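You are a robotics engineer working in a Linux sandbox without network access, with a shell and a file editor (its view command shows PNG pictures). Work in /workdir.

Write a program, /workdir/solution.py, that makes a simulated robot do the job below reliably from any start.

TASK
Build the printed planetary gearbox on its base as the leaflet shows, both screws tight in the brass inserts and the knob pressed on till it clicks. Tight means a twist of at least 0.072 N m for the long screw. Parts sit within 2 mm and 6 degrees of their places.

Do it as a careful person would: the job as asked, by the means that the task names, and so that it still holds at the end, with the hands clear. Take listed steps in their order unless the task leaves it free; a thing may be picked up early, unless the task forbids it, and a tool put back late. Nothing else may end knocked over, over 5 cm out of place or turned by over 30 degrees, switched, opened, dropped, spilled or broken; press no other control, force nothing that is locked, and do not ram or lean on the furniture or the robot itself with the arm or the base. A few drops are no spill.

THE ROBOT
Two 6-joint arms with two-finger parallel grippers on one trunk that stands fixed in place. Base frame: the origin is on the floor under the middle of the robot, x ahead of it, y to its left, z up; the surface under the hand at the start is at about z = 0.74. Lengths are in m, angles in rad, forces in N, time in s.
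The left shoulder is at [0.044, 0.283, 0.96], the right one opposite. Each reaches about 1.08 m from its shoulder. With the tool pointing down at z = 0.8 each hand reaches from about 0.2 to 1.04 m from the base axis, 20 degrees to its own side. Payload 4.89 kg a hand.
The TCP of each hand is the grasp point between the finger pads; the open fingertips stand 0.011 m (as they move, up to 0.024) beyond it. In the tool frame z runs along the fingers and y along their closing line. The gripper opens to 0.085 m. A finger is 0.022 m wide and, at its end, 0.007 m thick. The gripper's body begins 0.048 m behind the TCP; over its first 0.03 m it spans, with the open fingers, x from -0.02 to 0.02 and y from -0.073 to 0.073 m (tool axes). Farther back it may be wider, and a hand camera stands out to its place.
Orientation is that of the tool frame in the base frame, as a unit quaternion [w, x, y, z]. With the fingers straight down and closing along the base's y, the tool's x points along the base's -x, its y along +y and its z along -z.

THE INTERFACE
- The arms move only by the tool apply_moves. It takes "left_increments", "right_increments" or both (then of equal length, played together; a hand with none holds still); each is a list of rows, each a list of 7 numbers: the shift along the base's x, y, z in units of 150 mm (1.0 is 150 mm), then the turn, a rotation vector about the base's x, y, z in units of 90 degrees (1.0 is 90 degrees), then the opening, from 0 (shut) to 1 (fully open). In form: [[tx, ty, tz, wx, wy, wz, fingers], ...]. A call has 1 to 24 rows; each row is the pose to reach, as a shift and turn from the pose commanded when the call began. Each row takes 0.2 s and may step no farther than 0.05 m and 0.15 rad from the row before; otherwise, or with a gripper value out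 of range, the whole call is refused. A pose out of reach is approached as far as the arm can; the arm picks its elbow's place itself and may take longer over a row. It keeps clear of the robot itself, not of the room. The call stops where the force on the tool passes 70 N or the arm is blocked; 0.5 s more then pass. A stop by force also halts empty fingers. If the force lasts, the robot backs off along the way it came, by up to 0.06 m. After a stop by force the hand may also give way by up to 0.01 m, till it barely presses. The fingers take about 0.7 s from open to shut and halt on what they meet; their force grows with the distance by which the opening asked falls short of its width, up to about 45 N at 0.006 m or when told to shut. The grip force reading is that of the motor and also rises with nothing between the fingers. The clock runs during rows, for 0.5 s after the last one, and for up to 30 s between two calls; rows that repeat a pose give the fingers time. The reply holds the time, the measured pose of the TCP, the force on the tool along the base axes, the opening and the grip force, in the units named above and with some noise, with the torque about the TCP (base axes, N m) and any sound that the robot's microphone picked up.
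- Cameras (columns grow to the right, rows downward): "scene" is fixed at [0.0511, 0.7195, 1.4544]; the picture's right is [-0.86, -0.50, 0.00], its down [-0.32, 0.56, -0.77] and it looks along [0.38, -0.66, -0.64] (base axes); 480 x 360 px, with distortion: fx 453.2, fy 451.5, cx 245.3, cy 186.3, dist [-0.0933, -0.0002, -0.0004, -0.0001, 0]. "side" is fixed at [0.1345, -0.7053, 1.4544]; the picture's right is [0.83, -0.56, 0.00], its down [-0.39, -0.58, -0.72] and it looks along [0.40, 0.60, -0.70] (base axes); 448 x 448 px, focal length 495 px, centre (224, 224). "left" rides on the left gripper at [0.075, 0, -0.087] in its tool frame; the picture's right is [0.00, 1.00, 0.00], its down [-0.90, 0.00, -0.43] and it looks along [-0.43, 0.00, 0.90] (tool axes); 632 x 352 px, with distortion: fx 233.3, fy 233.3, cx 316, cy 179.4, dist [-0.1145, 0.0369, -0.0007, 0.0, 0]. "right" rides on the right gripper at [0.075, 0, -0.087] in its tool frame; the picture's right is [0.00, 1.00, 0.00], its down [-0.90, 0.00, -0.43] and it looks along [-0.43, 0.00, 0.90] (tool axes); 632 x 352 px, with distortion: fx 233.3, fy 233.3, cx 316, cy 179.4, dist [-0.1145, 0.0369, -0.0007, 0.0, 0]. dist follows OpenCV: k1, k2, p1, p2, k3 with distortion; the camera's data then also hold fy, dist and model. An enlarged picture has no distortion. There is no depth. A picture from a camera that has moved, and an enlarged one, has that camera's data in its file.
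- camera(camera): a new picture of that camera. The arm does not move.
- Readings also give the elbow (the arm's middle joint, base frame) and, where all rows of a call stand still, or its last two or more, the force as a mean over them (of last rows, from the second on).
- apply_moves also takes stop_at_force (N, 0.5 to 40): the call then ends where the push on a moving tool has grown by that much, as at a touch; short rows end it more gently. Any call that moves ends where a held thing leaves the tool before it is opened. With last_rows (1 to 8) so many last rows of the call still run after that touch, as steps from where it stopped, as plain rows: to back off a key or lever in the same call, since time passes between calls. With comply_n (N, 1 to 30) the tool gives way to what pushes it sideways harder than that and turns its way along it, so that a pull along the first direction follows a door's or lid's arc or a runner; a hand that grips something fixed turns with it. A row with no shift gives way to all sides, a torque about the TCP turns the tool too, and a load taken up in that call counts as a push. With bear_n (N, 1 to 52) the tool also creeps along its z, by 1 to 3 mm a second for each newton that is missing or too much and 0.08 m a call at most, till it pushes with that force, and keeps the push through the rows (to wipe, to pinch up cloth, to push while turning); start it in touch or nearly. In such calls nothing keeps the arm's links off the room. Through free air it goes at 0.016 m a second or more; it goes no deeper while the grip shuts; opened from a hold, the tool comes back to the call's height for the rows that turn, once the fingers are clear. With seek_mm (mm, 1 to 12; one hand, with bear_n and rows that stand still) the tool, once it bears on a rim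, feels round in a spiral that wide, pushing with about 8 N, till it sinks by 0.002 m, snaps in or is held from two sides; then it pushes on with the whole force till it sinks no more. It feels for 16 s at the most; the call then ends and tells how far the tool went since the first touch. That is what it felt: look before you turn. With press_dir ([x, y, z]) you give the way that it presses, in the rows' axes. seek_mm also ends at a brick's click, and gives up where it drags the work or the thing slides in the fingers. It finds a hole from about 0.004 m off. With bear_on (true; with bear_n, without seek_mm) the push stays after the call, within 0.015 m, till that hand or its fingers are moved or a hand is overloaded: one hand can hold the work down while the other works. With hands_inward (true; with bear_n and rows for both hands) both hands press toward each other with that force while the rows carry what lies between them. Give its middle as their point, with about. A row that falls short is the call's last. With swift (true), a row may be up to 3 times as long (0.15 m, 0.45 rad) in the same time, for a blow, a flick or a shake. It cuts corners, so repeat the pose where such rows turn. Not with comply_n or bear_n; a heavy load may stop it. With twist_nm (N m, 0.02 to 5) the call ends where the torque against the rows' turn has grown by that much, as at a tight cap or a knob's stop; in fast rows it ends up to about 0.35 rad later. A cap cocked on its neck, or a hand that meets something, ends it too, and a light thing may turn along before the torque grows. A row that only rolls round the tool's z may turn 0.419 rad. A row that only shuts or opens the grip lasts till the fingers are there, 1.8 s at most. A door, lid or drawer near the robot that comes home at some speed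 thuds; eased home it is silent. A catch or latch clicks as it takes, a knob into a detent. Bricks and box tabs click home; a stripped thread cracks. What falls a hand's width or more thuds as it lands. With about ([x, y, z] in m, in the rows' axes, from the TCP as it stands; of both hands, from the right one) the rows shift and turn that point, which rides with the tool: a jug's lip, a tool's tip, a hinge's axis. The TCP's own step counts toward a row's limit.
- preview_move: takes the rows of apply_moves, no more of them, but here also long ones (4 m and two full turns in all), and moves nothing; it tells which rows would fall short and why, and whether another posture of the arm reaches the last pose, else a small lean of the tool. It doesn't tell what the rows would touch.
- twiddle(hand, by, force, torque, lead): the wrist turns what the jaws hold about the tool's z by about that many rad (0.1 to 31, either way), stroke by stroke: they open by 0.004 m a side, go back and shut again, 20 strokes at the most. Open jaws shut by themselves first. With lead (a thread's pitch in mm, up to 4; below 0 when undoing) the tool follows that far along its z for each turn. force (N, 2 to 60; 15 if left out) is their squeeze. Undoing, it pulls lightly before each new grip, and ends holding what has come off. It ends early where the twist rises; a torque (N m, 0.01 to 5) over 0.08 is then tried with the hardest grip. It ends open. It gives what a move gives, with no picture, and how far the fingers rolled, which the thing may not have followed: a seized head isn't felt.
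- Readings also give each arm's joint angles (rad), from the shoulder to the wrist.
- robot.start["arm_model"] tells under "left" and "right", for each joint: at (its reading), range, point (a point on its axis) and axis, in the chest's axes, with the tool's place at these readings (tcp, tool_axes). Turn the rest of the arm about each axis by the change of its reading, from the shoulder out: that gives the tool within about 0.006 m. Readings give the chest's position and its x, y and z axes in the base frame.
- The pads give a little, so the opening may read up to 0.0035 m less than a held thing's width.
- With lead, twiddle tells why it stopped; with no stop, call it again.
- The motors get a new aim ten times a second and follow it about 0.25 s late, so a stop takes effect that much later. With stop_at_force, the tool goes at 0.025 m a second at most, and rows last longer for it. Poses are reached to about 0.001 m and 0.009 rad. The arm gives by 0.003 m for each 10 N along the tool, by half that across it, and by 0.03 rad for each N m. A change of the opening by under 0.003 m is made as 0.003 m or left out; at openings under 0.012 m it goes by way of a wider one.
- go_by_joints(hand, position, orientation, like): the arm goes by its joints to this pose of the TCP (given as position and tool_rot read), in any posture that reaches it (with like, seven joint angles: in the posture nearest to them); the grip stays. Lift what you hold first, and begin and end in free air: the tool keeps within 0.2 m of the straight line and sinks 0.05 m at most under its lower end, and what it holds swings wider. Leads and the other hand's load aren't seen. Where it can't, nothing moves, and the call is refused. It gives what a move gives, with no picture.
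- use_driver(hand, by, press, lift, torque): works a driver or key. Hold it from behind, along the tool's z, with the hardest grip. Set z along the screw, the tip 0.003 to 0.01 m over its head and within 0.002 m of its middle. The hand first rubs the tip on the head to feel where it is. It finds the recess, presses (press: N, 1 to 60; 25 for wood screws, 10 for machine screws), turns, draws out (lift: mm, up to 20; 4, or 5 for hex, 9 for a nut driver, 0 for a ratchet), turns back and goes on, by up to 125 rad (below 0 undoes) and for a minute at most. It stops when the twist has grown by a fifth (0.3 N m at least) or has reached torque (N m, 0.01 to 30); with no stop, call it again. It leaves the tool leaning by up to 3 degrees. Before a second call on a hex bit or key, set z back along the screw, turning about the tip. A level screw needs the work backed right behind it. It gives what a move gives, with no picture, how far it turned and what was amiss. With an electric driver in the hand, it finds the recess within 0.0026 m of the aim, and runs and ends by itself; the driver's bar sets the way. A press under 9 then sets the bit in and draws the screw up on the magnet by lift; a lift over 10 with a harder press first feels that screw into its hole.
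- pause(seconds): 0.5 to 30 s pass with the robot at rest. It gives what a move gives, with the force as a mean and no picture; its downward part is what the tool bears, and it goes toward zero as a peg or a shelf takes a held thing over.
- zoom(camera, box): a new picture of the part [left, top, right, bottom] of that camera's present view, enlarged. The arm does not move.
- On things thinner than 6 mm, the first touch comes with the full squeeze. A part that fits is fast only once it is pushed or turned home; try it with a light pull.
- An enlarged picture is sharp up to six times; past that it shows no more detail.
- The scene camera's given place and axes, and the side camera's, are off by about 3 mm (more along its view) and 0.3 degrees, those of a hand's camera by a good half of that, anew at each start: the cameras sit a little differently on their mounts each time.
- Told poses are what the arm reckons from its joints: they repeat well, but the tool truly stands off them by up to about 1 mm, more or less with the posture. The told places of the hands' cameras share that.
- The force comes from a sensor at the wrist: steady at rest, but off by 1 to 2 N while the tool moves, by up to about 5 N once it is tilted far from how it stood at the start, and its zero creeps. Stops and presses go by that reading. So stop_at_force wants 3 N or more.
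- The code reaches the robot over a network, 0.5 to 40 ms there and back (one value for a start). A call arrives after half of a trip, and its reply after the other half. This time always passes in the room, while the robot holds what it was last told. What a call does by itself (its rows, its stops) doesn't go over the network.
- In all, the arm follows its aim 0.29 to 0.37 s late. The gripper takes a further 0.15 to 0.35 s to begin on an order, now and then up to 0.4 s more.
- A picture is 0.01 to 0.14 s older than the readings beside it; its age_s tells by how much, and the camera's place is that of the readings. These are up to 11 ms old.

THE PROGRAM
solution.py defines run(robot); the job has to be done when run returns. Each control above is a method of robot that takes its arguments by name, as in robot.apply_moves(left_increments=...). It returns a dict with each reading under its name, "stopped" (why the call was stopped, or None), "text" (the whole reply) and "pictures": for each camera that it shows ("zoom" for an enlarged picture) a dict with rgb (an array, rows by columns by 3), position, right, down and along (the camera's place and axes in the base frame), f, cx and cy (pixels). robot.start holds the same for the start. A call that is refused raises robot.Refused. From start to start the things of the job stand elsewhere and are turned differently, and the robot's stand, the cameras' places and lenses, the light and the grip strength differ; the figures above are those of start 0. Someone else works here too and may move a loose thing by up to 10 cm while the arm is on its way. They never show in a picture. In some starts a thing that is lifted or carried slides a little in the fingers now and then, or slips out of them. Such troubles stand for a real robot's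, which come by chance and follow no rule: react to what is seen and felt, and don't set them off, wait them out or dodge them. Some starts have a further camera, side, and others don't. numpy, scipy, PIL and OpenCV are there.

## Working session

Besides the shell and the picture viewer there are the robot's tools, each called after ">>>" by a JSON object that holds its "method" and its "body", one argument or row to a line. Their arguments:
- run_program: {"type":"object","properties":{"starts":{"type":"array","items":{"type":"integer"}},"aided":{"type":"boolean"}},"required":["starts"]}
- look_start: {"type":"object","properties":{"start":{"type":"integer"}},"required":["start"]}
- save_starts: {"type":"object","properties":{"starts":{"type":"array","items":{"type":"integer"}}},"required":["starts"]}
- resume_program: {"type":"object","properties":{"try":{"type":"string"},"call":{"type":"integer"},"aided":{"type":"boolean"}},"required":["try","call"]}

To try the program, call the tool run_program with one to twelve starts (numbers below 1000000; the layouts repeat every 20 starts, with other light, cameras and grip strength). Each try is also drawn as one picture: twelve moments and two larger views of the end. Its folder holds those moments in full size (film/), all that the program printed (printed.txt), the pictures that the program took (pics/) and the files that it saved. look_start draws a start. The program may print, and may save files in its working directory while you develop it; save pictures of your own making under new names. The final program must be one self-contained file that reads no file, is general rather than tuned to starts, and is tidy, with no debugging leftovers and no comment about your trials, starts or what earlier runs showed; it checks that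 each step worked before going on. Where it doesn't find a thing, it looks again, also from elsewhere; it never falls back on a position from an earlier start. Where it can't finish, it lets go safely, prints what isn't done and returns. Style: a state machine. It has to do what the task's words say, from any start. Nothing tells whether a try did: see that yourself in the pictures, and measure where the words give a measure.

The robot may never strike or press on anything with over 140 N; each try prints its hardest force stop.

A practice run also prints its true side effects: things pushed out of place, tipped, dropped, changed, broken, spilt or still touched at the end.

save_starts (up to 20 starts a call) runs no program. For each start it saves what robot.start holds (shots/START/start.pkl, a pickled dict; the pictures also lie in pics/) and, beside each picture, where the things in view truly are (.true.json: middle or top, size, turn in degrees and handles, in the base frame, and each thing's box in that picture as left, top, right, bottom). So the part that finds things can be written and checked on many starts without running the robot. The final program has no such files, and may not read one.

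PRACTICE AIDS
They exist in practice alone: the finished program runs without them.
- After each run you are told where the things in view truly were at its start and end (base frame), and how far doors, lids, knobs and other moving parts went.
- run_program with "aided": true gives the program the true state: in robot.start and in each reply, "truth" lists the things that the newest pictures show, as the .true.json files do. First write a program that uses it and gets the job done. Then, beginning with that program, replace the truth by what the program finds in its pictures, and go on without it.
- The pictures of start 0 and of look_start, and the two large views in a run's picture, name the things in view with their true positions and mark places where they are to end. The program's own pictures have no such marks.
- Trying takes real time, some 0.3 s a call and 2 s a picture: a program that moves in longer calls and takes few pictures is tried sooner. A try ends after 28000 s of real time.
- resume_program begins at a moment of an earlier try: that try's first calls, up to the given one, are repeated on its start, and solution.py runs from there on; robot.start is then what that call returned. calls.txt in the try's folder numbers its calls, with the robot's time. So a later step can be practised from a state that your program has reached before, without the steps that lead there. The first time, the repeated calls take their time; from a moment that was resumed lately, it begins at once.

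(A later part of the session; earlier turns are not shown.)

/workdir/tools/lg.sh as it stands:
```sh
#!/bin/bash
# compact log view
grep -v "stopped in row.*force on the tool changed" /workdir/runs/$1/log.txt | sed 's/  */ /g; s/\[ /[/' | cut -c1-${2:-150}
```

View /workdir/v/a.jpg

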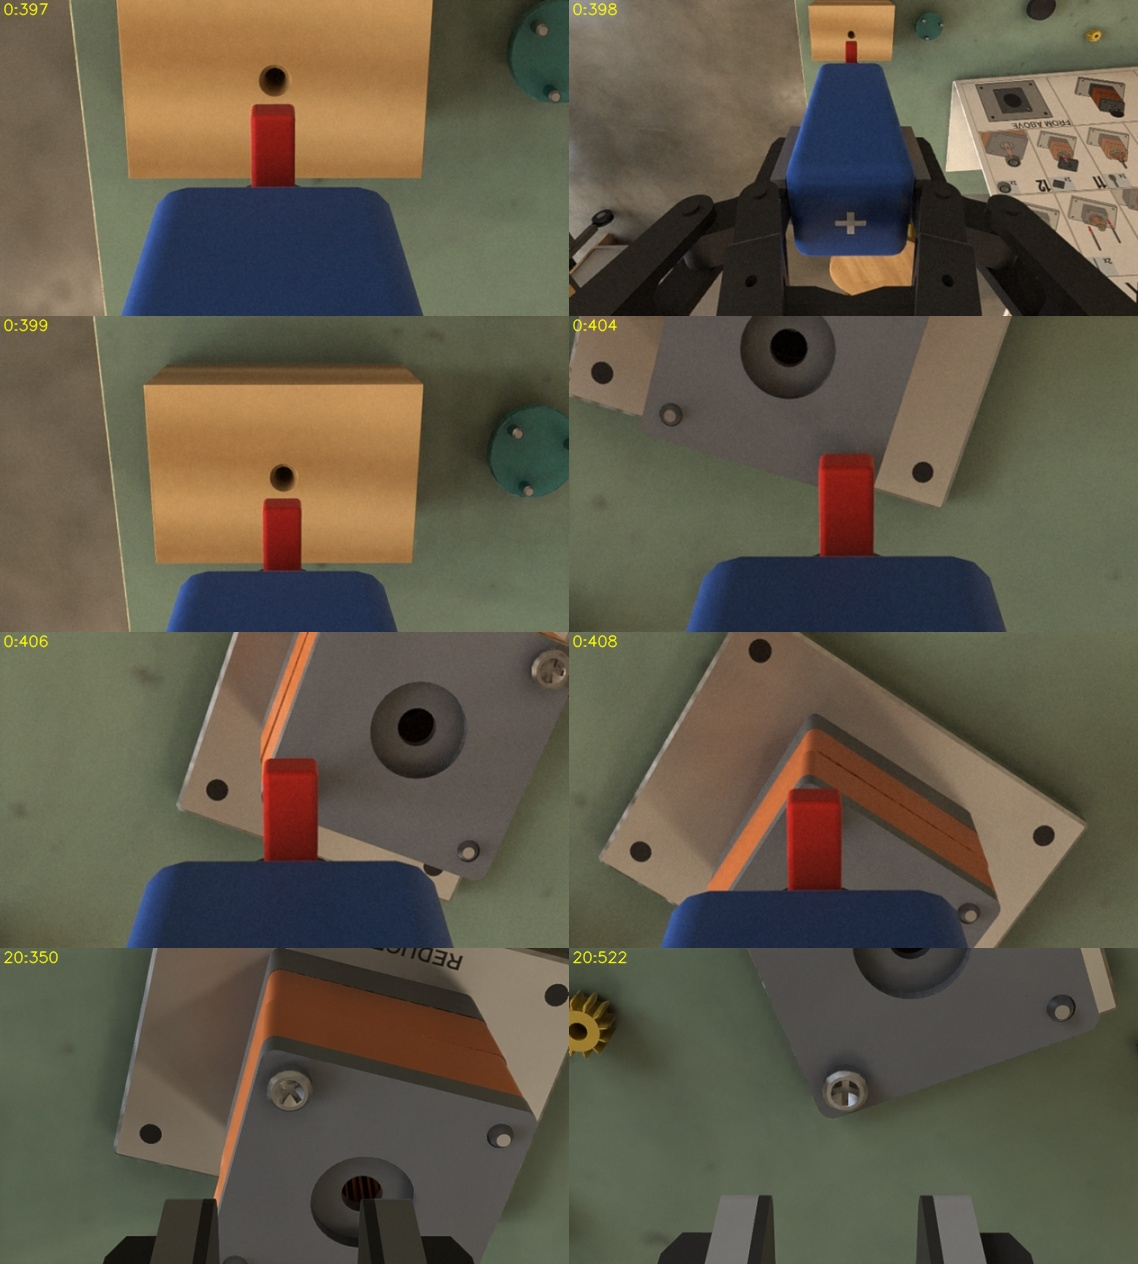

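```bash
cd /workdir; for s in 2 8 4; do echo START $s; tools/lg.sh 020_start$s 200 | grep "TRIAL\|carrier offset\|TROUBLE\|== insert \[the .*ring\|^ left\|held thing\|heard" | sed 's/\([0-9]\.[0-9][0-9]\)[0-9]*/\1/g' | awk '/== insert \[the .*ring/{p=1} p' | cut -c1-150 | head -48; done
```

```text
START 2
== insert [the bearing in the base] call 42 t=94 real 154
 left 1.73
 left -0.02
!!! TROUBLE pick planet 1 of stage 1 the fingers did not close on the part
 left 0.15
 left 0.10
 left 0.23
 left -1.50
 left 0.27
== insert [the lower ring] call 226 t=395 real 477
 carrier offset [0.52 0.33] yaw -27.73
 TRIAL r 0.5 rel [-0.39 -0.23] [-0.35 -0.32] [-0.39 -0.23] F 0.14 -0.15 below top 7.9 OK
 carrier offset [0.60 0.25] yaw -28.22
 TRIAL r 0.8 rel [0.65 -0.79] [ 0.83 -0.47] [ 0.20 -0.78] F 0.57 -0.16 below top 7.3 OK
 carrier offset [0.62 0.24] yaw -29.03
 TRIAL r 1.1 rel [0.64 0.68] [0.55 0.63] [0.56 0.41 ] F -0.02 -0.38 below top 7.7 OK
 carrier offset [0.61 0.32] yaw -28.82
 TRIAL r 1.1 rel [-0.97 0.09] [-0.92 0.00] [-0.88 0.14] F 0.15 0.01 below top 7.8 OK
 carrier offset [0.45 0.25] yaw -28.89
 TRIAL r 1.4 rel [0.89 -1.81] [ 0.82 -1.67] [ 1.09 -1.75] F -0.43 -0.06 below top 7.3 OK
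 carrier offset [0.34 0.32] yaw -29.08
 TRIAL r 0 rel [-0.94 0.85 ] [-1.38 0.61] [-1.52 0.65] F 5.8 5.65 below top 8.5 OK
 left -0.30
 left 11.92
 left -0.38
 left 0.48
 left -0.09
 left -1.05
== insert [the upper ring] call 428 t=712 real 1053
 carrier offset [0.32 -0.74 ] yaw -54.92
 TRIAL r 0.5 rel [-0.63 0.13] [-0.30 -0.10] [0.27 -0.15] F 1.0 1.0 below top 1.9 BLOCKED
 carrier offset [0.56 -0.38] yaw -56.47
 TRIAL r 0 rel [0.29 0.24] [-0.04 0.11] [0.27 0.38] F -0.05 0.76 below top 7.0 OK
 carrier offset [-0.65 -0.93] yaw -56.17
 TRIAL r 0.8 rel [-0.16 -0.55] [-0.18 -0.42] [0.59 -0.53 ] F 0.57 1.6 below top 6.8 OK
 carrier offset [-0.80 -0.63] yaw -54.96
 TRIAL r 1.1 rel [0.35 0.69] [0.60 0.52] [0.94 0.63] F -0.44 0.58 below top 7.9 OK
 carrier offset [-0.65 -0.67] yaw -54.93
 TRIAL r 1.1 rel [-1.29 -0.15] [-1.34 -0.22] [-1.09 0.38] F 7.88 0.9 below top -1.1 BLOCKED
 carrier offset [-0.38 -1.27] yaw -52.94
 TRIAL r 0 rel [-0.51 -0.33] [0.07 0.27] [-0.32 0.74] F 15.63 0.7 below top 2.4 BLOCKED
!!! TROUBLE insert the upper ring the gearbox is not where it was
 #521 apply_moves: heard: thud
!!! TROUBLE carry the upper ring the gearbox is not where it was
!!! TROUBLE carry the upper ring the gearbox is not where it was
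!!! TROUBLE pick the upper ring the part is not where it was
START 8
== insert [the bearing in the base] call 42 t=95 real 134
 left 1.43
 left 0.27
 left 0.54
 left 0.17
 #129 apply_moves: heard: thud | stopped in row 4 (right hand): the held thing left the tool; the commanded pose is now the measured one
!!! TROUBLE carry planet 3 of stage 1 it left the fingers
 left -0.15
 left 0.71
 left -0.08
== insert [the lower ring] call 227 t=396 real 461
 carrier offset [-0.27 -0.23] yaw -0.34
 TRIAL r 0.5 rel [-0.83 -0.13] [-0.92 -0.34] [-0.51 -0.52] F -0.08 0.04 below top 7.7 OK
 carrier offset [-0.23 -0.23] yaw -0.38
 TRIAL r 0.8 rel [0.61 -0.59] [ 0.62 -0.79] [ 0.62 -0.68] F -0.06 0.0 below top 7.2 OK
 carrier offset [0.21 -0.02 ] yaw -0.55
 TRIAL r 1.1 rel [0.51 1.11] [0.22 1.00] [0.33 0.61 ] F -0.1 -0.22 below top 7.2 OK
 carrier offset [0.25 -0.03] yaw -0.63
 TRIAL r 1.1 rel [-1.10 -0.17] [-0.70 -0.05] [-0.81 0.14] F 0.28 0.45 below top 7.8 OK
 carrier offset [0.09 -0.19] yaw -1.09
 TRIAL r 1.4 rel [0.73 -1.27] [ 0.71 -1.02] [ 0.31 -0.88] F 0.04 0.67 below top 7.6 OK
 carrier offset [0.34 -0.16 ] yaw -0.65
 TRIAL r 0 rel [-0.04 -0.11] [0.07 -0.40 ] [ 0.37 -0.59] F 0.19 0.24 below top 6.8 OK
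 left 0.43
 left -0.10
 left -0.49
 left 0.13
 left 0.09
== insert [the upper ring] call 408 t=679 real 978
 carrier offset [-0.38 -0.88] yaw -32.99
 TRIAL r 0.5 rel [-0.59 0.17] [-0.42 0.05] [-0.10 -0.20] F 25.15 24.36 below top 7.3 OK
 carrier offset [-0.02 -0.38] yaw -34.37
 TRIAL r 0.8 rel [0.34 -0.56] [ 0.34 -0.57] [ 0.26 -0.63] F 0.18 0.23 below top 6.9 OK
 carrier offset [-0.04 -0.40] yaw -34.56
 TRIAL r 1.1 rel [0.80 1.01] [0.94 0.99] [0.84 1.03] F 0.1 1.6 below top 6.4 OK
 carrier offset [-0.10 -0.42] yaw -34.58
 TRIAL r 1.1 rel [-0.96 0.33 ] [-1.46 0.31 ] [-1.52 0.05] F 0.38 0.98 below top 7.4 OK
 carrier offset [-0.12 -0.42] yaw -34.61
 TRIAL r 1.4 rel [1.36 -1.23] [ 1.16 -1.14] [ 1.67 -0.82] F 0.39 5.05 below top 5.7 BLOCKED
 carrier offset [-0.08 -0.48] yaw -34.39
 TRIAL r 0 rel [-0.31 0.14 ] [-0.59 0.17 ] [-0.17 0.09] F 0.46 0.59 below top 7.2 OK
 carrier offset [-0.03 -0.49] yaw -34.22
 TRIAL r 0 rel [0.15 0.16] [0.15 0.14] [0.28 -0.03] F 0.55 4.35 below top 5.8 BLOCKED
 carrier offset [0.24 -0.60] yaw -34.07
 TRIAL r 0 rel [-0.06 0.30] [-0.04 -0.07] [0.20 0.09] F 0.94 1.6 below top 3.8 BLOCKED
 carrier offset [1.32 -0.49] yaw -33.08
 TRIAL r 0 rel [0.04 -0.26] [-0.08 -0.10] [ 0.03 -0.15] F 1.44 2.2 below top 3.7 BLOCKED
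!!! TROUBLE insert the upper ring the gearbox is not where it was
START 4
== insert [the bearing in the base] call 42 t=98 real 156
 left 2.55
 left -0.34
 left -0.39
 left 0.14
 left 0.23
 left -0.13
 left 0.01
== insert [the lower ring] call 200 t=348 real 428
 carrier offset [0.61 -0.71] yaw -23.93
 TRIAL r 0.5 rel [-0.18 -0.15] [-0.14 0.07] [-0.74 -0.71] F 8.02 3.89 below top 9.4 OK
!!! TROUBLE insert the lower ring the gearbox is not where it was
!!! TROUBLE pick the lower ring the part is not where it was
!!! TROUBLE pick the lower ring the part is not where it was
!!! TROUBLE pick the lower ring the part is not where it was
!!! TROUBLE pick the lower ring the part is not where it was
```

```bash
cd /workdir; ls; wc -l src/*.py dev/*.py; ls runs
```

```text
dev
pics
runs
shots
solution.py
src
start0
tools
v
    84 src/a_head.py
   103 src/b_shape.py
    93 src/c_kinds.py
   211 src/d_view.py
   117 src/e_survey.py
   163 src/f_hand.py
    67 src/g_room.py
   466 src/h_build.py
  1304 dev/_all.py
    36 dev/ba0.py
    24 dev/col0.py
    83 dev/dv.py
   144 dev/exp19.py
    41 dev/lib0.py
    45 dev/m1.py
    14 dev/m2.py
    36 dev/m3.py
    20 dev/m4.py
    20 dev/m5.py
    25 dev/m6.py
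    25 dev/t_cal.py
    15 dev/t_cal2.py
    25 dev/t_survey.py
     7 dev/truth.py
    41 dev/vis0.py
    98 dev/wrap.py
  3307 total
002_start0
003_start0
004_start0
005_start0
006_start0
007_start0
008_start0
009_start21
009_start22
009_start23
009_start25
009_start29
009_start30
009_start32
009_start35
009_start36
009_start38
010_start0
011_start0
012_start0
013_start0
014_start0
015_start0
016_start0
017_start0
017_start4
017_start7
017_start8
018_start0
018_start10
018_start11
018_start2
018_start4
018_start6
018_start7
018_start8
019_start0
019_start10
019_start2
019_start20
019_start4
019_start8
020_start0
020_start2
020_start20
020_start4
020_start8
```

```bash
cd /workdir; cat src/a_head.py src/b_shape.py src/c_kinds.py
```

```text
"""Builds the printed planetary gearbox on its base, in the order of the leaflet.

Things are found by their colours in a survey of the table and then measured by fitting
their edges in enlarged pictures. A state machine takes each part through
FIND, PICK, CARRY, FIT and CHECK, and goes back to an earlier state where one fails.
"""
import itertools

import cv2
import numpy as np
from scipy.optimize import least_squares
from scipy.spatial.transform import Rotation

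MM = 0.001
TABLE = 0.74
UP = np.array([0.0, 0.0, 1.0])


# ---------------------------------------------------------------- poses

def turn(vector):
    return Rotation.from_rotvec(vector).as_matrix()


def turn_vector(matrix):
    return Rotation.from_matrix(matrix[:3, :3]).as_rotvec()


def pose(position=(0, 0, 0), rotation=np.eye(3)):
    matrix = np.eye(4)
    matrix[:3, :3], matrix[:3, 3] = rotation, position
    return matrix


def spin(angle):
    return pose(rotation=turn(UP * angle))


def shift(x=0.0, y=0.0, z=0.0):
    return pose((x, y, z))


def inverse(matrix):
    return pose(-matrix[:3, :3].T @ matrix[:3, 3], matrix[:3, :3].T)


def carry(matrix, points):
    return np.asarray(points) @ matrix[:3, :3].T + matrix[:3, 3]


def unit(vectors):
    return vectors / (np.linalg.norm(vectors, axis=-1, keepdims=True) + 1e-12)


def wrap(angle, period=2 * np.pi):
    return (angle + period / 2) % period - period / 2


def swing(axis):
    """The shortest turn that takes the vertical to this axis, as a rotation vector."""
    side = np.cross(UP, axis)
    if np.linalg.norm(side) < 1e-9:
        side = np.array([1e-9, 0, 0])
    return unit(side) * np.arccos(np.clip(axis[2], -1, 1))


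def tilt_of(matrix):
    return np.arccos(np.clip(matrix[2, 2], -1, 1))


def yaw_of(matrix):
    level = turn(-swing(matrix[:3, 2])) @ matrix[:3, :3]
    return np.arctan2(level[1, 0], level[0, 0])


def upright(matrix):
    return pose(matrix[:3, 3]) @ spin(yaw_of(matrix))


def apart(a, b):
    """The level distance between two poses."""
    return np.linalg.norm(a[:2, 3] - b[:2, 3])


# ---------------------------------------------------------------- shapes

# How the inside of an edge differs from its outside, as weights on red, green and blue.
ANY = (0, 0, 0)
DARKER = (-0.33, -0.33, -0.33)
LIGHTER = (0.33, 0.33, 0.33)
YELLOWER = (0.6, 0.2, -0.8)
REDDER = (0.7, -0.7, 0)
BLUER = (-0.7, 0, 0.7)


class Shape:
    """The edges that a thing shows and the solids that it fills. Sizes are given in mm."""

    def __init__(self):
        self.lines = np.zeros((0, 12))  # point, tangent, outward direction, look
        self.sides = []                 # cylinders whose outline depends on the view
        self.solids = []                # middle, half sizes, whether round

    def _add(self, points, tangents, outward, look):
        rows = np.hstack(np.broadcast_arrays(points * MM, tangents, outward, np.array(look, float)))
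        self.lines = np.vstack([self.lines, rows])
        return self

    def rim(self, radius, z, look=ANY, at=((0, 0),)):
        count = int(np.clip(4 * radius + 6, 12, 56))
        angle = (np.arange(count) + 0.5) * 2 * np.pi / count
        out = np.column_stack([np.cos(angle), np.sin(angle), 0 * angle])
        for x, y in at:
            self._add(out * radius + (x, y, z), np.cross(UP, out), out, look)
        return self

    def outline(self, half_x, half_y, z, look=ANY, at=(0, 0)):
        half = np.array([half_x, half_y, 0])
        for out in np.array([[1.0, 0, 0], [-1, 0, 0], [0, 1, 0], [0, -1, 0]]):
            along = np.cross(UP, out)
            length = abs(along @ half) - min(4, min(half_x, half_y) / 3)
            steps = np.linspace(-length, length, int(np.clip(length / 2, 4, 14)))[:, None]
            self._add(out * half + along * steps + (*at, z), along, out, look)
        return self

    def cylinder(self, radius, low, high, look=None, at=((0, 0),)):
        for x, y in at:
            middle = np.array([x, y, (low + high) / 2]) * MM
            half = np.array([radius, radius, (high - low) / 2]) * MM
            self.solids.append((middle, half, True))
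            if look is not None:
                self.sides.append((middle, half, look))
        return self

    def box(self, half_x, half_y, low, high, at=(0, 0)):
        self.solids.append((np.array([*at, (low + high) / 2]) * MM,
                            np.array([half_x, half_y, (high - low) / 2]) * MM, False))
        return self

    def plus(self, other, offset):
        """This shape joined with another one that is shifted by the offset (m)."""
        both = Shape()
        both.lines = np.vstack([self.lines, other.lines + np.r_[offset, np.zeros(9)]])
        both.sides = self.sides + [(middle + offset, *rest) for middle, *rest in other.sides]
        both.solids = self.solids + [(middle + offset, *rest) for middle, *rest in other.solids]
        return both

    def edges(self, eye):
        """The edge rows that can be seen from a point given in the shape's frame."""
        rows = [self.lines]
        for middle, half, look in self.sides:
            sight = (eye - middle) * (1, 1, 0)
            if np.linalg.norm(sight) < half[0] + 0.15 * abs(eye[2] - middle[2]):
                continue
            steps = np.linspace(-1, 1, int(np.clip(half[2] / MM, 3, 20))) * (half[2] - 1.2 * MM)
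            angle = np.arccos(half[0] / np.linalg.norm(sight))
            for side in (-angle, angle):
                out = turn(UP * side) @ unit(sight)
                points = middle + out * half[0] + steps[:, None] * UP
                rows.append(np.hstack(np.broadcast_arrays(points, UP, out, np.array(look, float))))
        rows = np.vstack(rows)
        return rows[~self.hides(rows[:, :3], eye)]

    def hides(self, points, eye, grow=-0.2 * MM):
        hidden = np.zeros(len(points), bool)
        ray = eye - points + 1e-12
        for middle, half, is_round in self.solids:
            start, half = points - middle, half + grow
            ends = np.sort([(-half - start) / ray, (half - start) / ray], axis=0)
            if is_round:
                a, b = (ray[:, :2] ** 2).sum(1), (ray[:, :2] * start[:, :2]).sum(1)
                square = b * b - a * ((start[:, :2] ** 2).sum(1) - half[0] ** 2)
                root = np.sqrt(np.maximum(square, 0))
                ends[:, :, 0] = ends[:, :, 1] = (-b - root) / a, (-b + root) / a
            hidden |= np.maximum(ends[0].max(1), 0) < np.minimum(ends[1].min(1), 1)
        return hidden

    def hulls(self):
        """Points that span each solid."""
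        angle = np.arange(12) * np.pi / 6
        disc = np.column_stack([np.cos(angle), np.sin(angle)])
        square = np.array([[1, 1], [1, -1], [-1, -1], [-1, 1]])
        return [middle + half * np.array([(x, y, z) for z in (-1, 1)
                                          for x, y in (disc if is_round else square)])
                for middle, half, is_round in self.solids]


# ---------------------------------------------------------------- the things of the kit

PINS = [(15 * np.cos(a), 15 * np.sin(a)) for a in np.arange(3) * 2 * np.pi / 3]
INSERTS = [(-22.5, 22.5), (22.5, -22.5)]
DOWEL_HOLES = [(22.5, 22.5), (-22.5, -22.5)]
CORNERS = INSERTS + DOWEL_HOLES
RACK_SLOTS = [-52.5, -17.5, 17.5, 52.5]
BOARD_PEGS = [(x, y) for x in (-20, 22, 64) for y in (-28, 28)]


class Kind:
    """A sort of thing. Its frame has the origin at its lower end and z up, as it is built in.

    mark: height (mm) and rings (colour, inner and outer radius, weight) by which it is spotted
    middle: height (mm) of the section that is gripped; tips: where the fingertips reach to
    period: the turn after which it looks the same, 0 if it is round
    rests: tilt (degrees) and height of the middle (mm) of the ways it can lie
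    """

    def __init__(self, name, shape, mark=None, period=0.0, width=0.0, middle=0.0, tips=0.0,
                 rests=(), sure=0.5, teeth=0.0):
        self.name, self.shape, self.mark, self.period, self.sure = name, shape, mark, period, sure
        self.teeth = teeth
        self.width, self.tips, self.middle = width * MM, tips * MM, UP * middle * MM
        self.rests = rests or [(0, middle)]
        self.height = max(centre[2] + half[2] for centre, half, _ in shape.solids)


def carrier(stem, low):
    shape = Shape().cylinder(stem, 0, low).cylinder(20, low + 0.65, low + 7.35, ANY)
    shape.rim(20, low + 7.35).rim(20, low + 0.65).cylinder(2.45, low + 8, low + 17.7, ANY, PINS)
    return shape.rim(1.55, low + 19, ANY, PINS).rim(2.45, low + 17.7, ANY, PINS)


def square(high):
    shape = Shape().box(29.05, 29.05, 0, high).outline(29.05, 29.05, high).outline(29.05, 29.05, 0)
    return shape.rim(2.72, high, DARKER, CORNERS)


PLATE = (Shape().box(60, 45, 0, 10).box(29, 29, 10, 30).outline(59.5, 44.5, 9.5)
         .rim(3.2, 10, DARKER, [(x, y) for x in (-50, 50) for y in (-35, 35)]))
BASE = Kind("base", PLATE.plus(Shape().outline(29.05, 29.05, 30).rim(11.12, 30, DARKER)
                               .rim(4.5, 30, YELLOWER, INSERTS).rim(2.26, 30, DARKER, INSERTS)
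                               .rim(2.6, 30, DARKER, DOWEL_HOLES), np.zeros(3)),
            (30, [("grey", 13, 26, 0.6), ("table", 30, 42, -1), ("light", 13, 20, 0.6), ("light", 0, 9, -0.6)]), np.pi)
BEARING = Kind("bearing", Shape().cylinder(11, 0, 7, ANY).rim(3.97, 7).rim(5.97, 7, LIGHTER)
               .rim(9.38, 7, DARKER).rim(11, 7).rim(11, 0),
               (20, [("dim", 6.5, 9, 1), ("dim", 12, 16, -1), ("dim", 3.5, 5.5, -0.3)]),
               width=22, middle=5, tips=1.8, rests=[(0, 18), (0, 5), (0, 12)])
OUTPUT_CARRIER = Kind("output carrier", carrier(3.95, 16), (22, [("red", 0, 14, 1)]), 2 * np.pi / 3,
                      width=40, middle=20, tips=15.5, rests=[(0, 20), (45, 17)], sure=0.4)
MIDDLE_CARRIER = Kind("middle carrier", carrier(8.6, 13), (20, [("teal", 0, 14, 1)]), 2 * np.pi / 3,
                      width=40, middle=17, tips=14.5, rests=[(0, 17), (49, 17.5)], sure=0.4)
PLANET = Kind("planet", Shape().cylinder(6, 0, 12).cylinder(8.6, 1, 10).rim(2.59, 12, DARKER)
              .rim(6.03, 12, LIGHTER),
              (13, [("yellow", 3, 7, 1), ("yellow", 12, 16, -1)]),
              width=17, middle=7, tips=3, rests=[(0, 7), (0, 13), (28, 10)], teeth=12)
RING = Kind("ring", square(24).rim(23.9, 24, DARKER),
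            (24, [("orange", 25, 29, 1), ("orange", 38, 44, -1)]), np.pi / 2,
            width=58, middle=15, tips=8)
SUN = Kind("sun gear", Shape().cylinder(8.6, 0, 10).cylinder(3.95, 13, 40.7, ANY).rim(2.8, 42)
           .rim(3.95, 40.7).rim(5.9, 11.6),
           (11, [("pale", 0, 7, 1), ("table", 13, 18, 0.7), ("all", 13, 18, -0.7)]),
           width=8, middle=30, tips=20, sure=0.35, teeth=12)
COVER = Kind("cover", square(8).rim(11.16, 8, DARKER).rim(4.4, 4),
             (18, [("grey", 12, 26, 1), ("table", 38, 44, 0.3), ("all", 38, 44, -0.3)]), np.pi / 2,
             width=58, middle=4, tips=0.8, rests=[(0, 14), (0, 4)])
KNOB = Kind("knob", Shape().cylinder(9, 0, 11).cylinder(17, 11.1, 21.05, DARKER).rim(17, 21.05, DARKER)
            .rim(17, 11.1, DARKER),
            (20, [("black", 0, 14, 1), ("black", 21, 26, -1)]), width=34, middle=16, tips=10.5, sure=0.35)
DOWEL = Kind("dowel", Shape().cylinder(2.5, 3, 75, ANY).rim(1.4, 78).rim(2.5, 75).rim(1.4, 0),
             width=5, middle=65, tips=52, sure=0.3)
SCREW = Kind("screw", Shape().cylinder(2.5, 1, 61, ANY).cylinder(4.5, 61, 64, ANY).rim(4.5, 64)
             .rim(4.5, 61).rim(3.6, 65).rim(1.7, 0),
             width=9, middle=62.5, tips=58, sure=0.3)
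RACK = Kind("rack", Shape().box(67.5, 12, 0, 36).outline(67.5, 12.1, 36, LIGHTER)
            .box(27, 22, 0, 22, (-40.4, -50)).outline(27, 22, 22, LIGHTER, (-40.4, -50))
            .rim(4, 22, DARKER, [(-40.4, -50)]).box(50, 23, 0, 12, (38, -50))
            .rim(9.05, 12, DARKER, [(12.5, -50), (62.5, -50)]).box(79, 45, 0, 6, (9, -30)),
            (22, [("light", 0, 3, -0.6), ("light", 6, 10, 0.6), ("wood", 7, 18, 0.6), ("all", 7, 18, -0.6)],
             (-40.4, -50)), 2 * np.pi)
BOARD = Kind("board", Shape().box(85, 50, 0, 6).outline(85, 50, 6, REDDER)
             .cylinder(2.5, 6, 14, at=BOARD_PEGS).cylinder(8, 6, 13, at=[(-62, -28), (-62, 28)])
             .cylinder(3.5, 13, 18, at=[(-62, -28), (-62, 28)]), period=2 * np.pi, sure=0.3)
BLOCK = Kind("block", Shape().box(52.5, 35, 0, 70).outline(52.5, 35, 70, REDDER).rim(5, 70, DARKER),
             period=np.pi, sure=0.3)
DRIVER = Kind("driver", Shape().box(21, 21, 112, 222).box(16, 16, 222, 226).cylinder(14, 90, 112)
              .cylinder(3.2, 40, 90, ANY).outline(20.5, 20.5, 222, BLUER)
              .outline(5.1, 1.15, 226, LIGHTER).outline(1.15, 5.1, 226, LIGHTER),
              (226, [("blue", 7, 18, 1), ("blue", 0, 2, -0.5)]), np.pi / 2,
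              width=42, middle=200, tips=180, sure=0.3)
```

```bash
cd /workdir; cat src/d_view.py src/e_survey.py
```

```text
# ---------------------------------------------------------------- measuring in pictures

WOBBLE = 0.15 * MM


def sample(image, pixels):
    """The image at these places, NaN outside it."""
    flat = pixels.reshape(-1, 2).astype(np.float32)
    padded = np.vstack([flat, np.zeros((-len(flat) % 512, 2), np.float32)]).reshape(-1, 512, 2)
    values = cv2.remap(image, padded, None, cv2.INTER_LINEAR, borderValue=(np.nan,) * 4)
    return values.reshape(-1, *image.shape[2:])[:len(flat)].reshape(pixels.shape[:-1] + image.shape[2:])


def contrast(inside, outside, look, level):
    difference = (inside - outside) / (level[..., None] + 15)
    plain = np.sqrt((difference ** 2).mean(-1))
    return np.nan_to_num(np.where(look.any(-1), (difference * look).sum(-1), plain))


def camera_pose(picture):
    axes = np.column_stack([picture["right"], picture["down"], picture["along"]])
    return pose(picture["position"], Rotation.from_matrix(axes).as_matrix())


class View:
    """An enlarged picture with the place of its camera and the blinds: shapes that block the sight."""

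    def __init__(self, picture, mount, blinds=()):
        self.told = camera_pose(picture)
        self.told_focal = picture["f"]
        self.centre = np.array([picture["cx"], picture["cy"]]) - 0.5
        self.rgb = np.asarray(picture["rgb"])
        self.blinds = list(blinds)
        self.softened = {}
        self.correct(mount)

    def correct(self, mount):
        """Applies the camera's true seat on the hand: shift, turn and change of focal length."""
        self.camera = self.told @ pose(mount[:3], turn(mount[3:6]))
        self.eye = self.camera[:3, 3]
        self.focal = self.told_focal * (1 + mount[6])

    def image(self, blur=0.8):
        blur = max(round(blur * 2) / 2, 0.8)
        if blur not in self.softened:
            self.softened = {blur: cv2.GaussianBlur(self.rgb.astype(np.float32), (0, 0), blur)}
        return self.softened[blur]

    def project(self, points):
        local = (points - self.eye) @ self.camera[:3, :3]
        return local[..., :2] / np.maximum(local[..., 2:], 0.01) * self.focal + self.centre

    def scale(self, point):
        """Pixels to the metre at a point."""
        return self.focal / max((point - self.eye) @ self.camera[:3, 2], 0.01)

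    def shows(self, points, margin=3):
        pixels = self.project(points)
        inside = ((pixels > margin) & (pixels < np.array(self.rgb.shape[1::-1]) - margin)).all(-1)
        for shape, place in self.blinds:
            back = inverse(place)
            inside &= ~shape.hides(carry(back, points), carry(back, self.eye))
        return inside

    def edges(self, shape, place):
        """The shape's edges in sight: own points, outward directions in the picture, looks."""
        rows = shape.edges(carry(inverse(place), self.eye))
        rows = rows[self.shows(carry(place, rows[:, :3]))]
        pixels, along, out = (self.project(carry(place, rows[:, :3] + 1e-4 * step))
                              for step in (0, rows[:, 3:6], rows[:, 6:9]))
        normals = unit(along - pixels)[:, ::-1] * (1, -1)
        normals *= np.sign(((out - pixels) * normals).sum(1) + 1e-12)[:, None]
        return rows[:, :3], normals, rows[:, 9:]

    def match(self, shape, place, reach, wobble=0):
        """Looks for each edge within reach (pixels): own points, normals, pixels, weights."""
        points, normals, looks = self.edges(shape, place)
        if len(points) == 0:
            return points, normals, normals, np.zeros(0)
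        pixels = self.project(carry(place, points)) + wobble
        steps = np.arange(-np.ceil(reach) - 1.5, np.ceil(reach) + 1.6, 0.5)
        profile = sample(self.image(), pixels[:, None] + normals[:, None] * steps[:, None])
        level = np.nan_to_num(profile).mean((1, 2))[:, None]
        strength = contrast(profile[:, :-4], profile[:, 4:], looks[:, None], level)
        before, peak, after, steps = strength[:, :-2], strength[:, 1:-1], strength[:, 2:], steps[3:-3]
        merit = np.sqrt(np.maximum(peak, 0)) * ((peak >= before) & (peak > after))
        merit *= np.exp(-(steps / reach) ** 2 / 2)
        best = np.arange(len(points)), merit.argmax(1)
        before, peak, after = before[best], peak[best], after[best]
        offset = steps[best[1]] + (before - after) / np.minimum(4 * (before - 2 * peak + after), -1e-6)
        weights = np.clip((peak - 0.025) / 0.05, 0, 1) * (merit[best] > 0)
        return points, normals, pixels + normals * np.clip(offset, -reach, reach)[:, None], weights


def scan(shape, views, places, offsets, step):
    """How well the edges show for each of the places, shifted by each of the offsets."""
    scores = np.full((len(views), len(places), len(offsets)), np.nan)
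    for i, view in enumerate(views):
        gap = max(0.7 * step * view.scale(places[0][:3, 3]), 1.0)
        image = view.image(0.6 * gap)
        for j, place in enumerate(places):
            points, normals, looks = view.edges(shape, place)
            if len(points) < 12:
                continue
            pixels = view.project(carry(place, points) + offsets[:, None])
            inside, outside = sample(image, pixels - gap * normals), sample(image, pixels + gap * normals)
            strength = contrast(inside, outside, looks, (inside + outside).mean(-1) / 2)
            scores[i, j] = np.tanh(strength / 0.2).mean(1)
    return np.nansum(scores, 0) / np.maximum(np.isfinite(scores).sum(0), 1)


def grid(reach, step):
    line = np.arange(-round(reach / step), round(reach / step) + 1) * step
    return np.array([(x, y, 0) for x in line for y in line if np.hypot(x, y) <= reach + step / 2])


def best_of(shape, views, places, offsets, step, count=1):
    """The best shift for each of the best places."""
    scores = scan(shape, views, places, offsets, step)
    return [pose(offsets[scores[j].argmax()]) @ places[j] for j in np.argsort(-scores.max(1))[:count]]


def fit(shape, views, place, doubt, reach=1.5 * MM, pivot=(0, 0, 0)):
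    """Moves the shape onto its edges. Returns its pose and the share of edges that agree.

    doubt says how far (three shifts of the pivot, three turns) it may lie from the given pose.
    Each picture may be shifted a little too, as the camera's place is not told exactly.
    """
    prior, scales = place, np.array([view.scale(place[:3, 3]) for view in views])
    stiffness = 1 / np.r_[np.maximum(doubt, 1e-7), np.repeat(WOBBLE * scales, 2)] ** 2
    wobbles = np.zeros((len(views), 2))
    for fraction in (1, 0.6, 0.35, 0.2, 0.1, 0):
        reaches = np.maximum(fraction * reach * scales, 1.8)
        matches = [view.match(shape, place, r, wobble) for view, r, wobble in zip(views, reaches, wobbles)]
        for _ in range(4):
            centre, agree = carry(place, pivot), []
            away = np.r_[centre - carry(prior, pivot), turn_vector(place @ inverse(prior)), wobbles.ravel()]
            normal, pull = np.diag(stiffness), stiffness * away
            for i, (view, (points, normals, pixels, weights)) in enumerate(zip(views, matches)):
                world = carry(place, points)
                seen = view.project(world)
                errors = ((seen + wobbles[i] - pixels) * normals).sum(1)
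                slopes = np.column_stack([((view.project(world + axis) - seen) * normals).sum(1) / 1e-5
                                          for axis in np.eye(3) * 1e-5])
                slopes = np.hstack([slopes, np.cross(world - centre, slopes), np.kron(np.eye(len(views))[i], normals)])
                agree.append(weights * (np.abs(errors) < np.clip(0.15 * MM * scales[i], 0.6, 1.5)))
                weights = weights / (1 + (errors / (0.3 * reaches[i])) ** 2) ** 2
                normal += slopes.T @ (slopes * weights[:, None])
                pull = pull + slopes.T @ (errors * weights)
            change = -np.linalg.solve(normal, pull)
            place = pose(centre + change[:3], turn(change[3:6])) @ pose(-centre) @ place
            wobbles += change[6:].reshape(-1, 2)
    agree = np.concatenate(agree)
    return place, agree.sum() / max(len(agree), 20)


def doubts(level=0.0, height=0.0, tilt=0.0, yaw=0.0):
    return np.array([level * MM, level * MM, height * MM, tilt, tilt, yaw])


def locate(kind, views, place, doubt, reach=6 * MM, shape=None):
    """Searches around a pose, then fits. Returns the pose and the share of edges that agree."""
    shape = shape or kind.shape
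    span = min(kind.period / 2, 2 * doubt[5])
    places = [place @ spin(angle) for angle in np.linspace(-span, span, 1 + 2 * int(span / 0.07))]
    step = max(reach / 8, 0.6 * MM)
    starts = [place] + best_of(shape, views, places, grid(reach, step), step, 2)
    return max((fit(shape, views, start, doubt, 1.5 * step, pivot=kind.middle) for start in starts),
               key=lambda result: result[1])


def to_tooth(kind, views, place):
    """A gear's pose, turned so that its x axis runs through a tooth, and how plainly the teeth show."""
    angle = np.radians(np.arange(0, 360, 0.5))
    ridges = []
    for view, (radius, drop) in itertools.product(views, ((6.5, 0), (7, 0.05), (7.5, 0.2), (8, 0.5))):
        circle = np.column_stack([radius * np.cos(angle), radius * np.sin(angle), 0 * angle + kind.teeth - drop])
        points = carry(place, circle * MM)
        light = np.log(sample(view.image(), view.project(points))[:, :2].mean(1) + 8)
        light[~view.shows(points)] = np.nan
        ridge = np.tanh((light - np.maximum(np.roll(light, 9), np.roll(light, -9))) / 0.2)
        ridges.append(np.maximum(np.nan_to_num(ridge), 0).reshape(12, 60))
    ridge = np.vstack(ridges).mean(0)
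    phase = np.angle((np.maximum(ridge - ridge.mean(), 0) * np.exp(12j * angle[:60])).sum()) / 12
    return place @ spin(phase), ridge.max() - np.median(ridge)


def calibrate(views, shape, place):
    """Finds the camera's true seat on the hand from views of the gearbox. Returns it with the gearbox's pose."""
    spread = np.r_[np.repeat([1.5, 2, 3, 10, 50], [3, 3, 1, 2, 1]) * MM, np.full(3 * len(views), WOBBLE)]

    def unpack(values):
        for view in views:
            view.correct(values[:7])
        return shift(*values[7:9]) @ place @ spin(values[9])

    def errors(values):
        base, rows = unpack(values), [0.5 * values / spread]
        for view, wobble, (points, normals, pixels, weights) in zip(views, values[10:].reshape(-1, 3), matches):
            rows.append(((view.project(carry(base, points) + wobble) - pixels) * normals).sum(1) * weights)
        return np.concatenate(rows)

    values = np.zeros(len(spread))
    for _ in range(2):
        base = unpack(values)
        matches = [view.match(shape, locate(BASE, [view], base, doubts(5, 5, 0.01, 0.03), shape=shape)[0], 1.8)
                   for view in views]
        values = least_squares(errors, values, loss="soft_l1", f_scale=0.5, x_scale=1e-3).x
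    return values[:7], unpack(values)


# ---------------------------------------------------------------- finding things on the table

# Ranges of brightness, red against green and blue against green, as logarithms against the table's.
COLOURS = {
    "table": ((-1.2, 0.7), (-0.10, 0.09), (-0.12, 0.09)),
    "yellow": ((-0.8, 1), (0.1, 0.5), (-2, -0.42)),
    "wood": ((-0.3, 1.2), (0.15, 0.6), (-0.6, -0.05)),
    "orange": ((-1, 1), (0.5, 1.2), (-1.2, -0.2)),
    "red": ((-1.5, 1), (0.5, 2), (-0.18, 0.35)),
    "teal": ((-1.2, 1), (-1.2, -0.17), (0, 0.35)),
    "blue": ((-1.2, 1), (-1.2, -0.05), (0.45, 2)),
    "grey": ((-0.7, 0.6), (0.03, 0.33), (0.06, 0.35)),
    "pale": ((-0.4, 1.5), (0.06, 0.3), (0, 0.3)),
    "dim": ((-4, -0.15), (-0.1, 0.45), (-0.15, 0.5)),
    "black": ((-4, -0.6), (-0.15, 0.45), (-0.05, 0.5)),
}
AREA = np.array([[0.10, -0.70], [0.90, 0.65]])


def area_points(cell, height):
    x, y = np.meshgrid(*(np.arange(low, high, cell) for low, high in AREA.T), indexing="ij")
    return np.dstack([x, y, np.full_like(x, height)])


def ring_kernel(inner, outer, cell):
    line = np.arange(-int(outer / cell), int(outer / cell) + 1) * cell
    radius = np.hypot(*np.meshgrid(line, line))
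    kernel = ((radius >= inner) & (radius <= outer)).astype(np.float32)
    return kernel / kernel.sum()


def rest_poses(kind, rest, point):
    """The poses in which a thing may lie, in one of its ways, with its middle over a point."""
    tilt, height = rest
    step = np.radians(20 if tilt else 4 if kind.period > 3 else 9)
    headings = np.arange(0, 2 * np.pi, step) if tilt else [0]
    spins = np.arange(0, kind.period - 1e-6, step) if kind.period else [0]
    return [shift(point[0], point[1], TABLE + height * MM) @ spin(heading)
            @ pose(rotation=turn([0, np.radians(tilt), 0])) @ spin(angle) @ pose(-kind.middle)
            for heading in headings for angle in spins]


class Survey:
    """A set of pictures of the table from above."""

    CELL = 1.5 * MM

    def __init__(self, views):
        self.views = views
        bare = area_points(0.01, TABLE)[15:45, 40:100]
        pixels = np.vstack([sample(view.image(), view.project(bare)).reshape(-1, 3) for view in views])
        table = np.nanmedian(pixels, axis=0)
        self.colours = []
        for view in views:
            red, green, blue = np.log((view.image() + 4) / (table + 4)).transpose(2, 0, 1)
            tones = np.dstack([(red + green + blue) / 3, red - green, blue - green])
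            masks = {name: cv2.inRange(tones, *np.array(ranges, float).T) > 0
                     for name, ranges in COLOURS.items()}
            self.colours.append(dict(masks, light=tones[..., 0].copy(), all=np.ones(red.shape, bool)))

    def colour(self, index, name, pixels):
        return sample(self.colours[index][name].astype(np.float32), pixels)

    def nearest(self, point, count=3):
        views = [view for view in self.views if view.shows(point[None], 12)[0]]
        return sorted(views, key=lambda view: np.linalg.norm(view.eye - point))[:count]

    def spots(self, kind, count):
        """The places that look most like the kind's mark."""
        height, rings = kind.mark[:2]
        points = area_points(self.CELL, TABLE + height * MM)
        marks = []
        for index, view in enumerate(self.views):
            pixels, mark = view.project(points), 0
            for name, inner, outer, weight in rings:
                seen = self.colour(index, name, pixels)
                kernel = ring_kernel(inner * MM, outer * MM, self.CELL)
                mark = mark + weight * cv2.filter2D(np.nan_to_num(seen), -1, kernel)
            marks.append(np.where(np.isnan(seen), 0, mark))
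        mark = np.sort(marks, axis=0)[-2:].mean(0)
        spots, least = [], max(0.12, 0.4 * mark.max())
        while len(spots) < count and mark.max() > least:
            row, column = np.unravel_index(mark.argmax(), mark.shape)
            spots.append((points[row, column], mark.max()))
            cv2.circle(mark, (int(column), int(row)), int(max(12 * MM, kind.width / 2) / self.CELL), 0, -1)
        return spots

    def measure(self, kind, poses, reach=4.5 * MM):
        """The pose near one of these that suits the pictures best, and the share of edges that agree."""
        views = self.nearest(carry(poses[0], UP * kind.height))
        if not views:
            return poses[0], 0.0
        doubt = doubts(5, 2, 0.2 if tilt_of(poses[0]) > 0.1 else 0, 0.2 if kind.period else 0)
        starts = best_of(kind.shape, views, poses, grid(reach, 1.5 * MM), 1.5 * MM, 2)
        return max((fit(kind.shape, views, start, doubt, 2.5 * MM, pivot=kind.middle) for start in starts),
                   key=lambda result: result[1])

    def find(self, kind, count):
        """The likeliest poses of things of a kind, the best first, each with its merit."""
        offset = shift(*(-MM * np.array(kind.mark[2]))) if len(kind.mark) > 2 else np.eye(4)
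        found = []
        for spot, mark in self.spots(kind, count + 3):
            best, merit = None, -1.0
            for rest in kind.rests:
                if rest[0] and (merit > 0.45 or not kind.period):
                    continue
                place, share = self.measure(kind, [p @ offset for p in rest_poses(kind, rest, spot)])
                if share > merit:
                    best, merit = place, share
            found.append((best, merit + 0.4 * min(mark, 1)))
        kept = []
        for place, merit in sorted(found, key=lambda result: -result[1]):
            if all(apart(place, other) > 12 * MM for other, _ in kept):
                kept.append((place, merit))
        return kept
```

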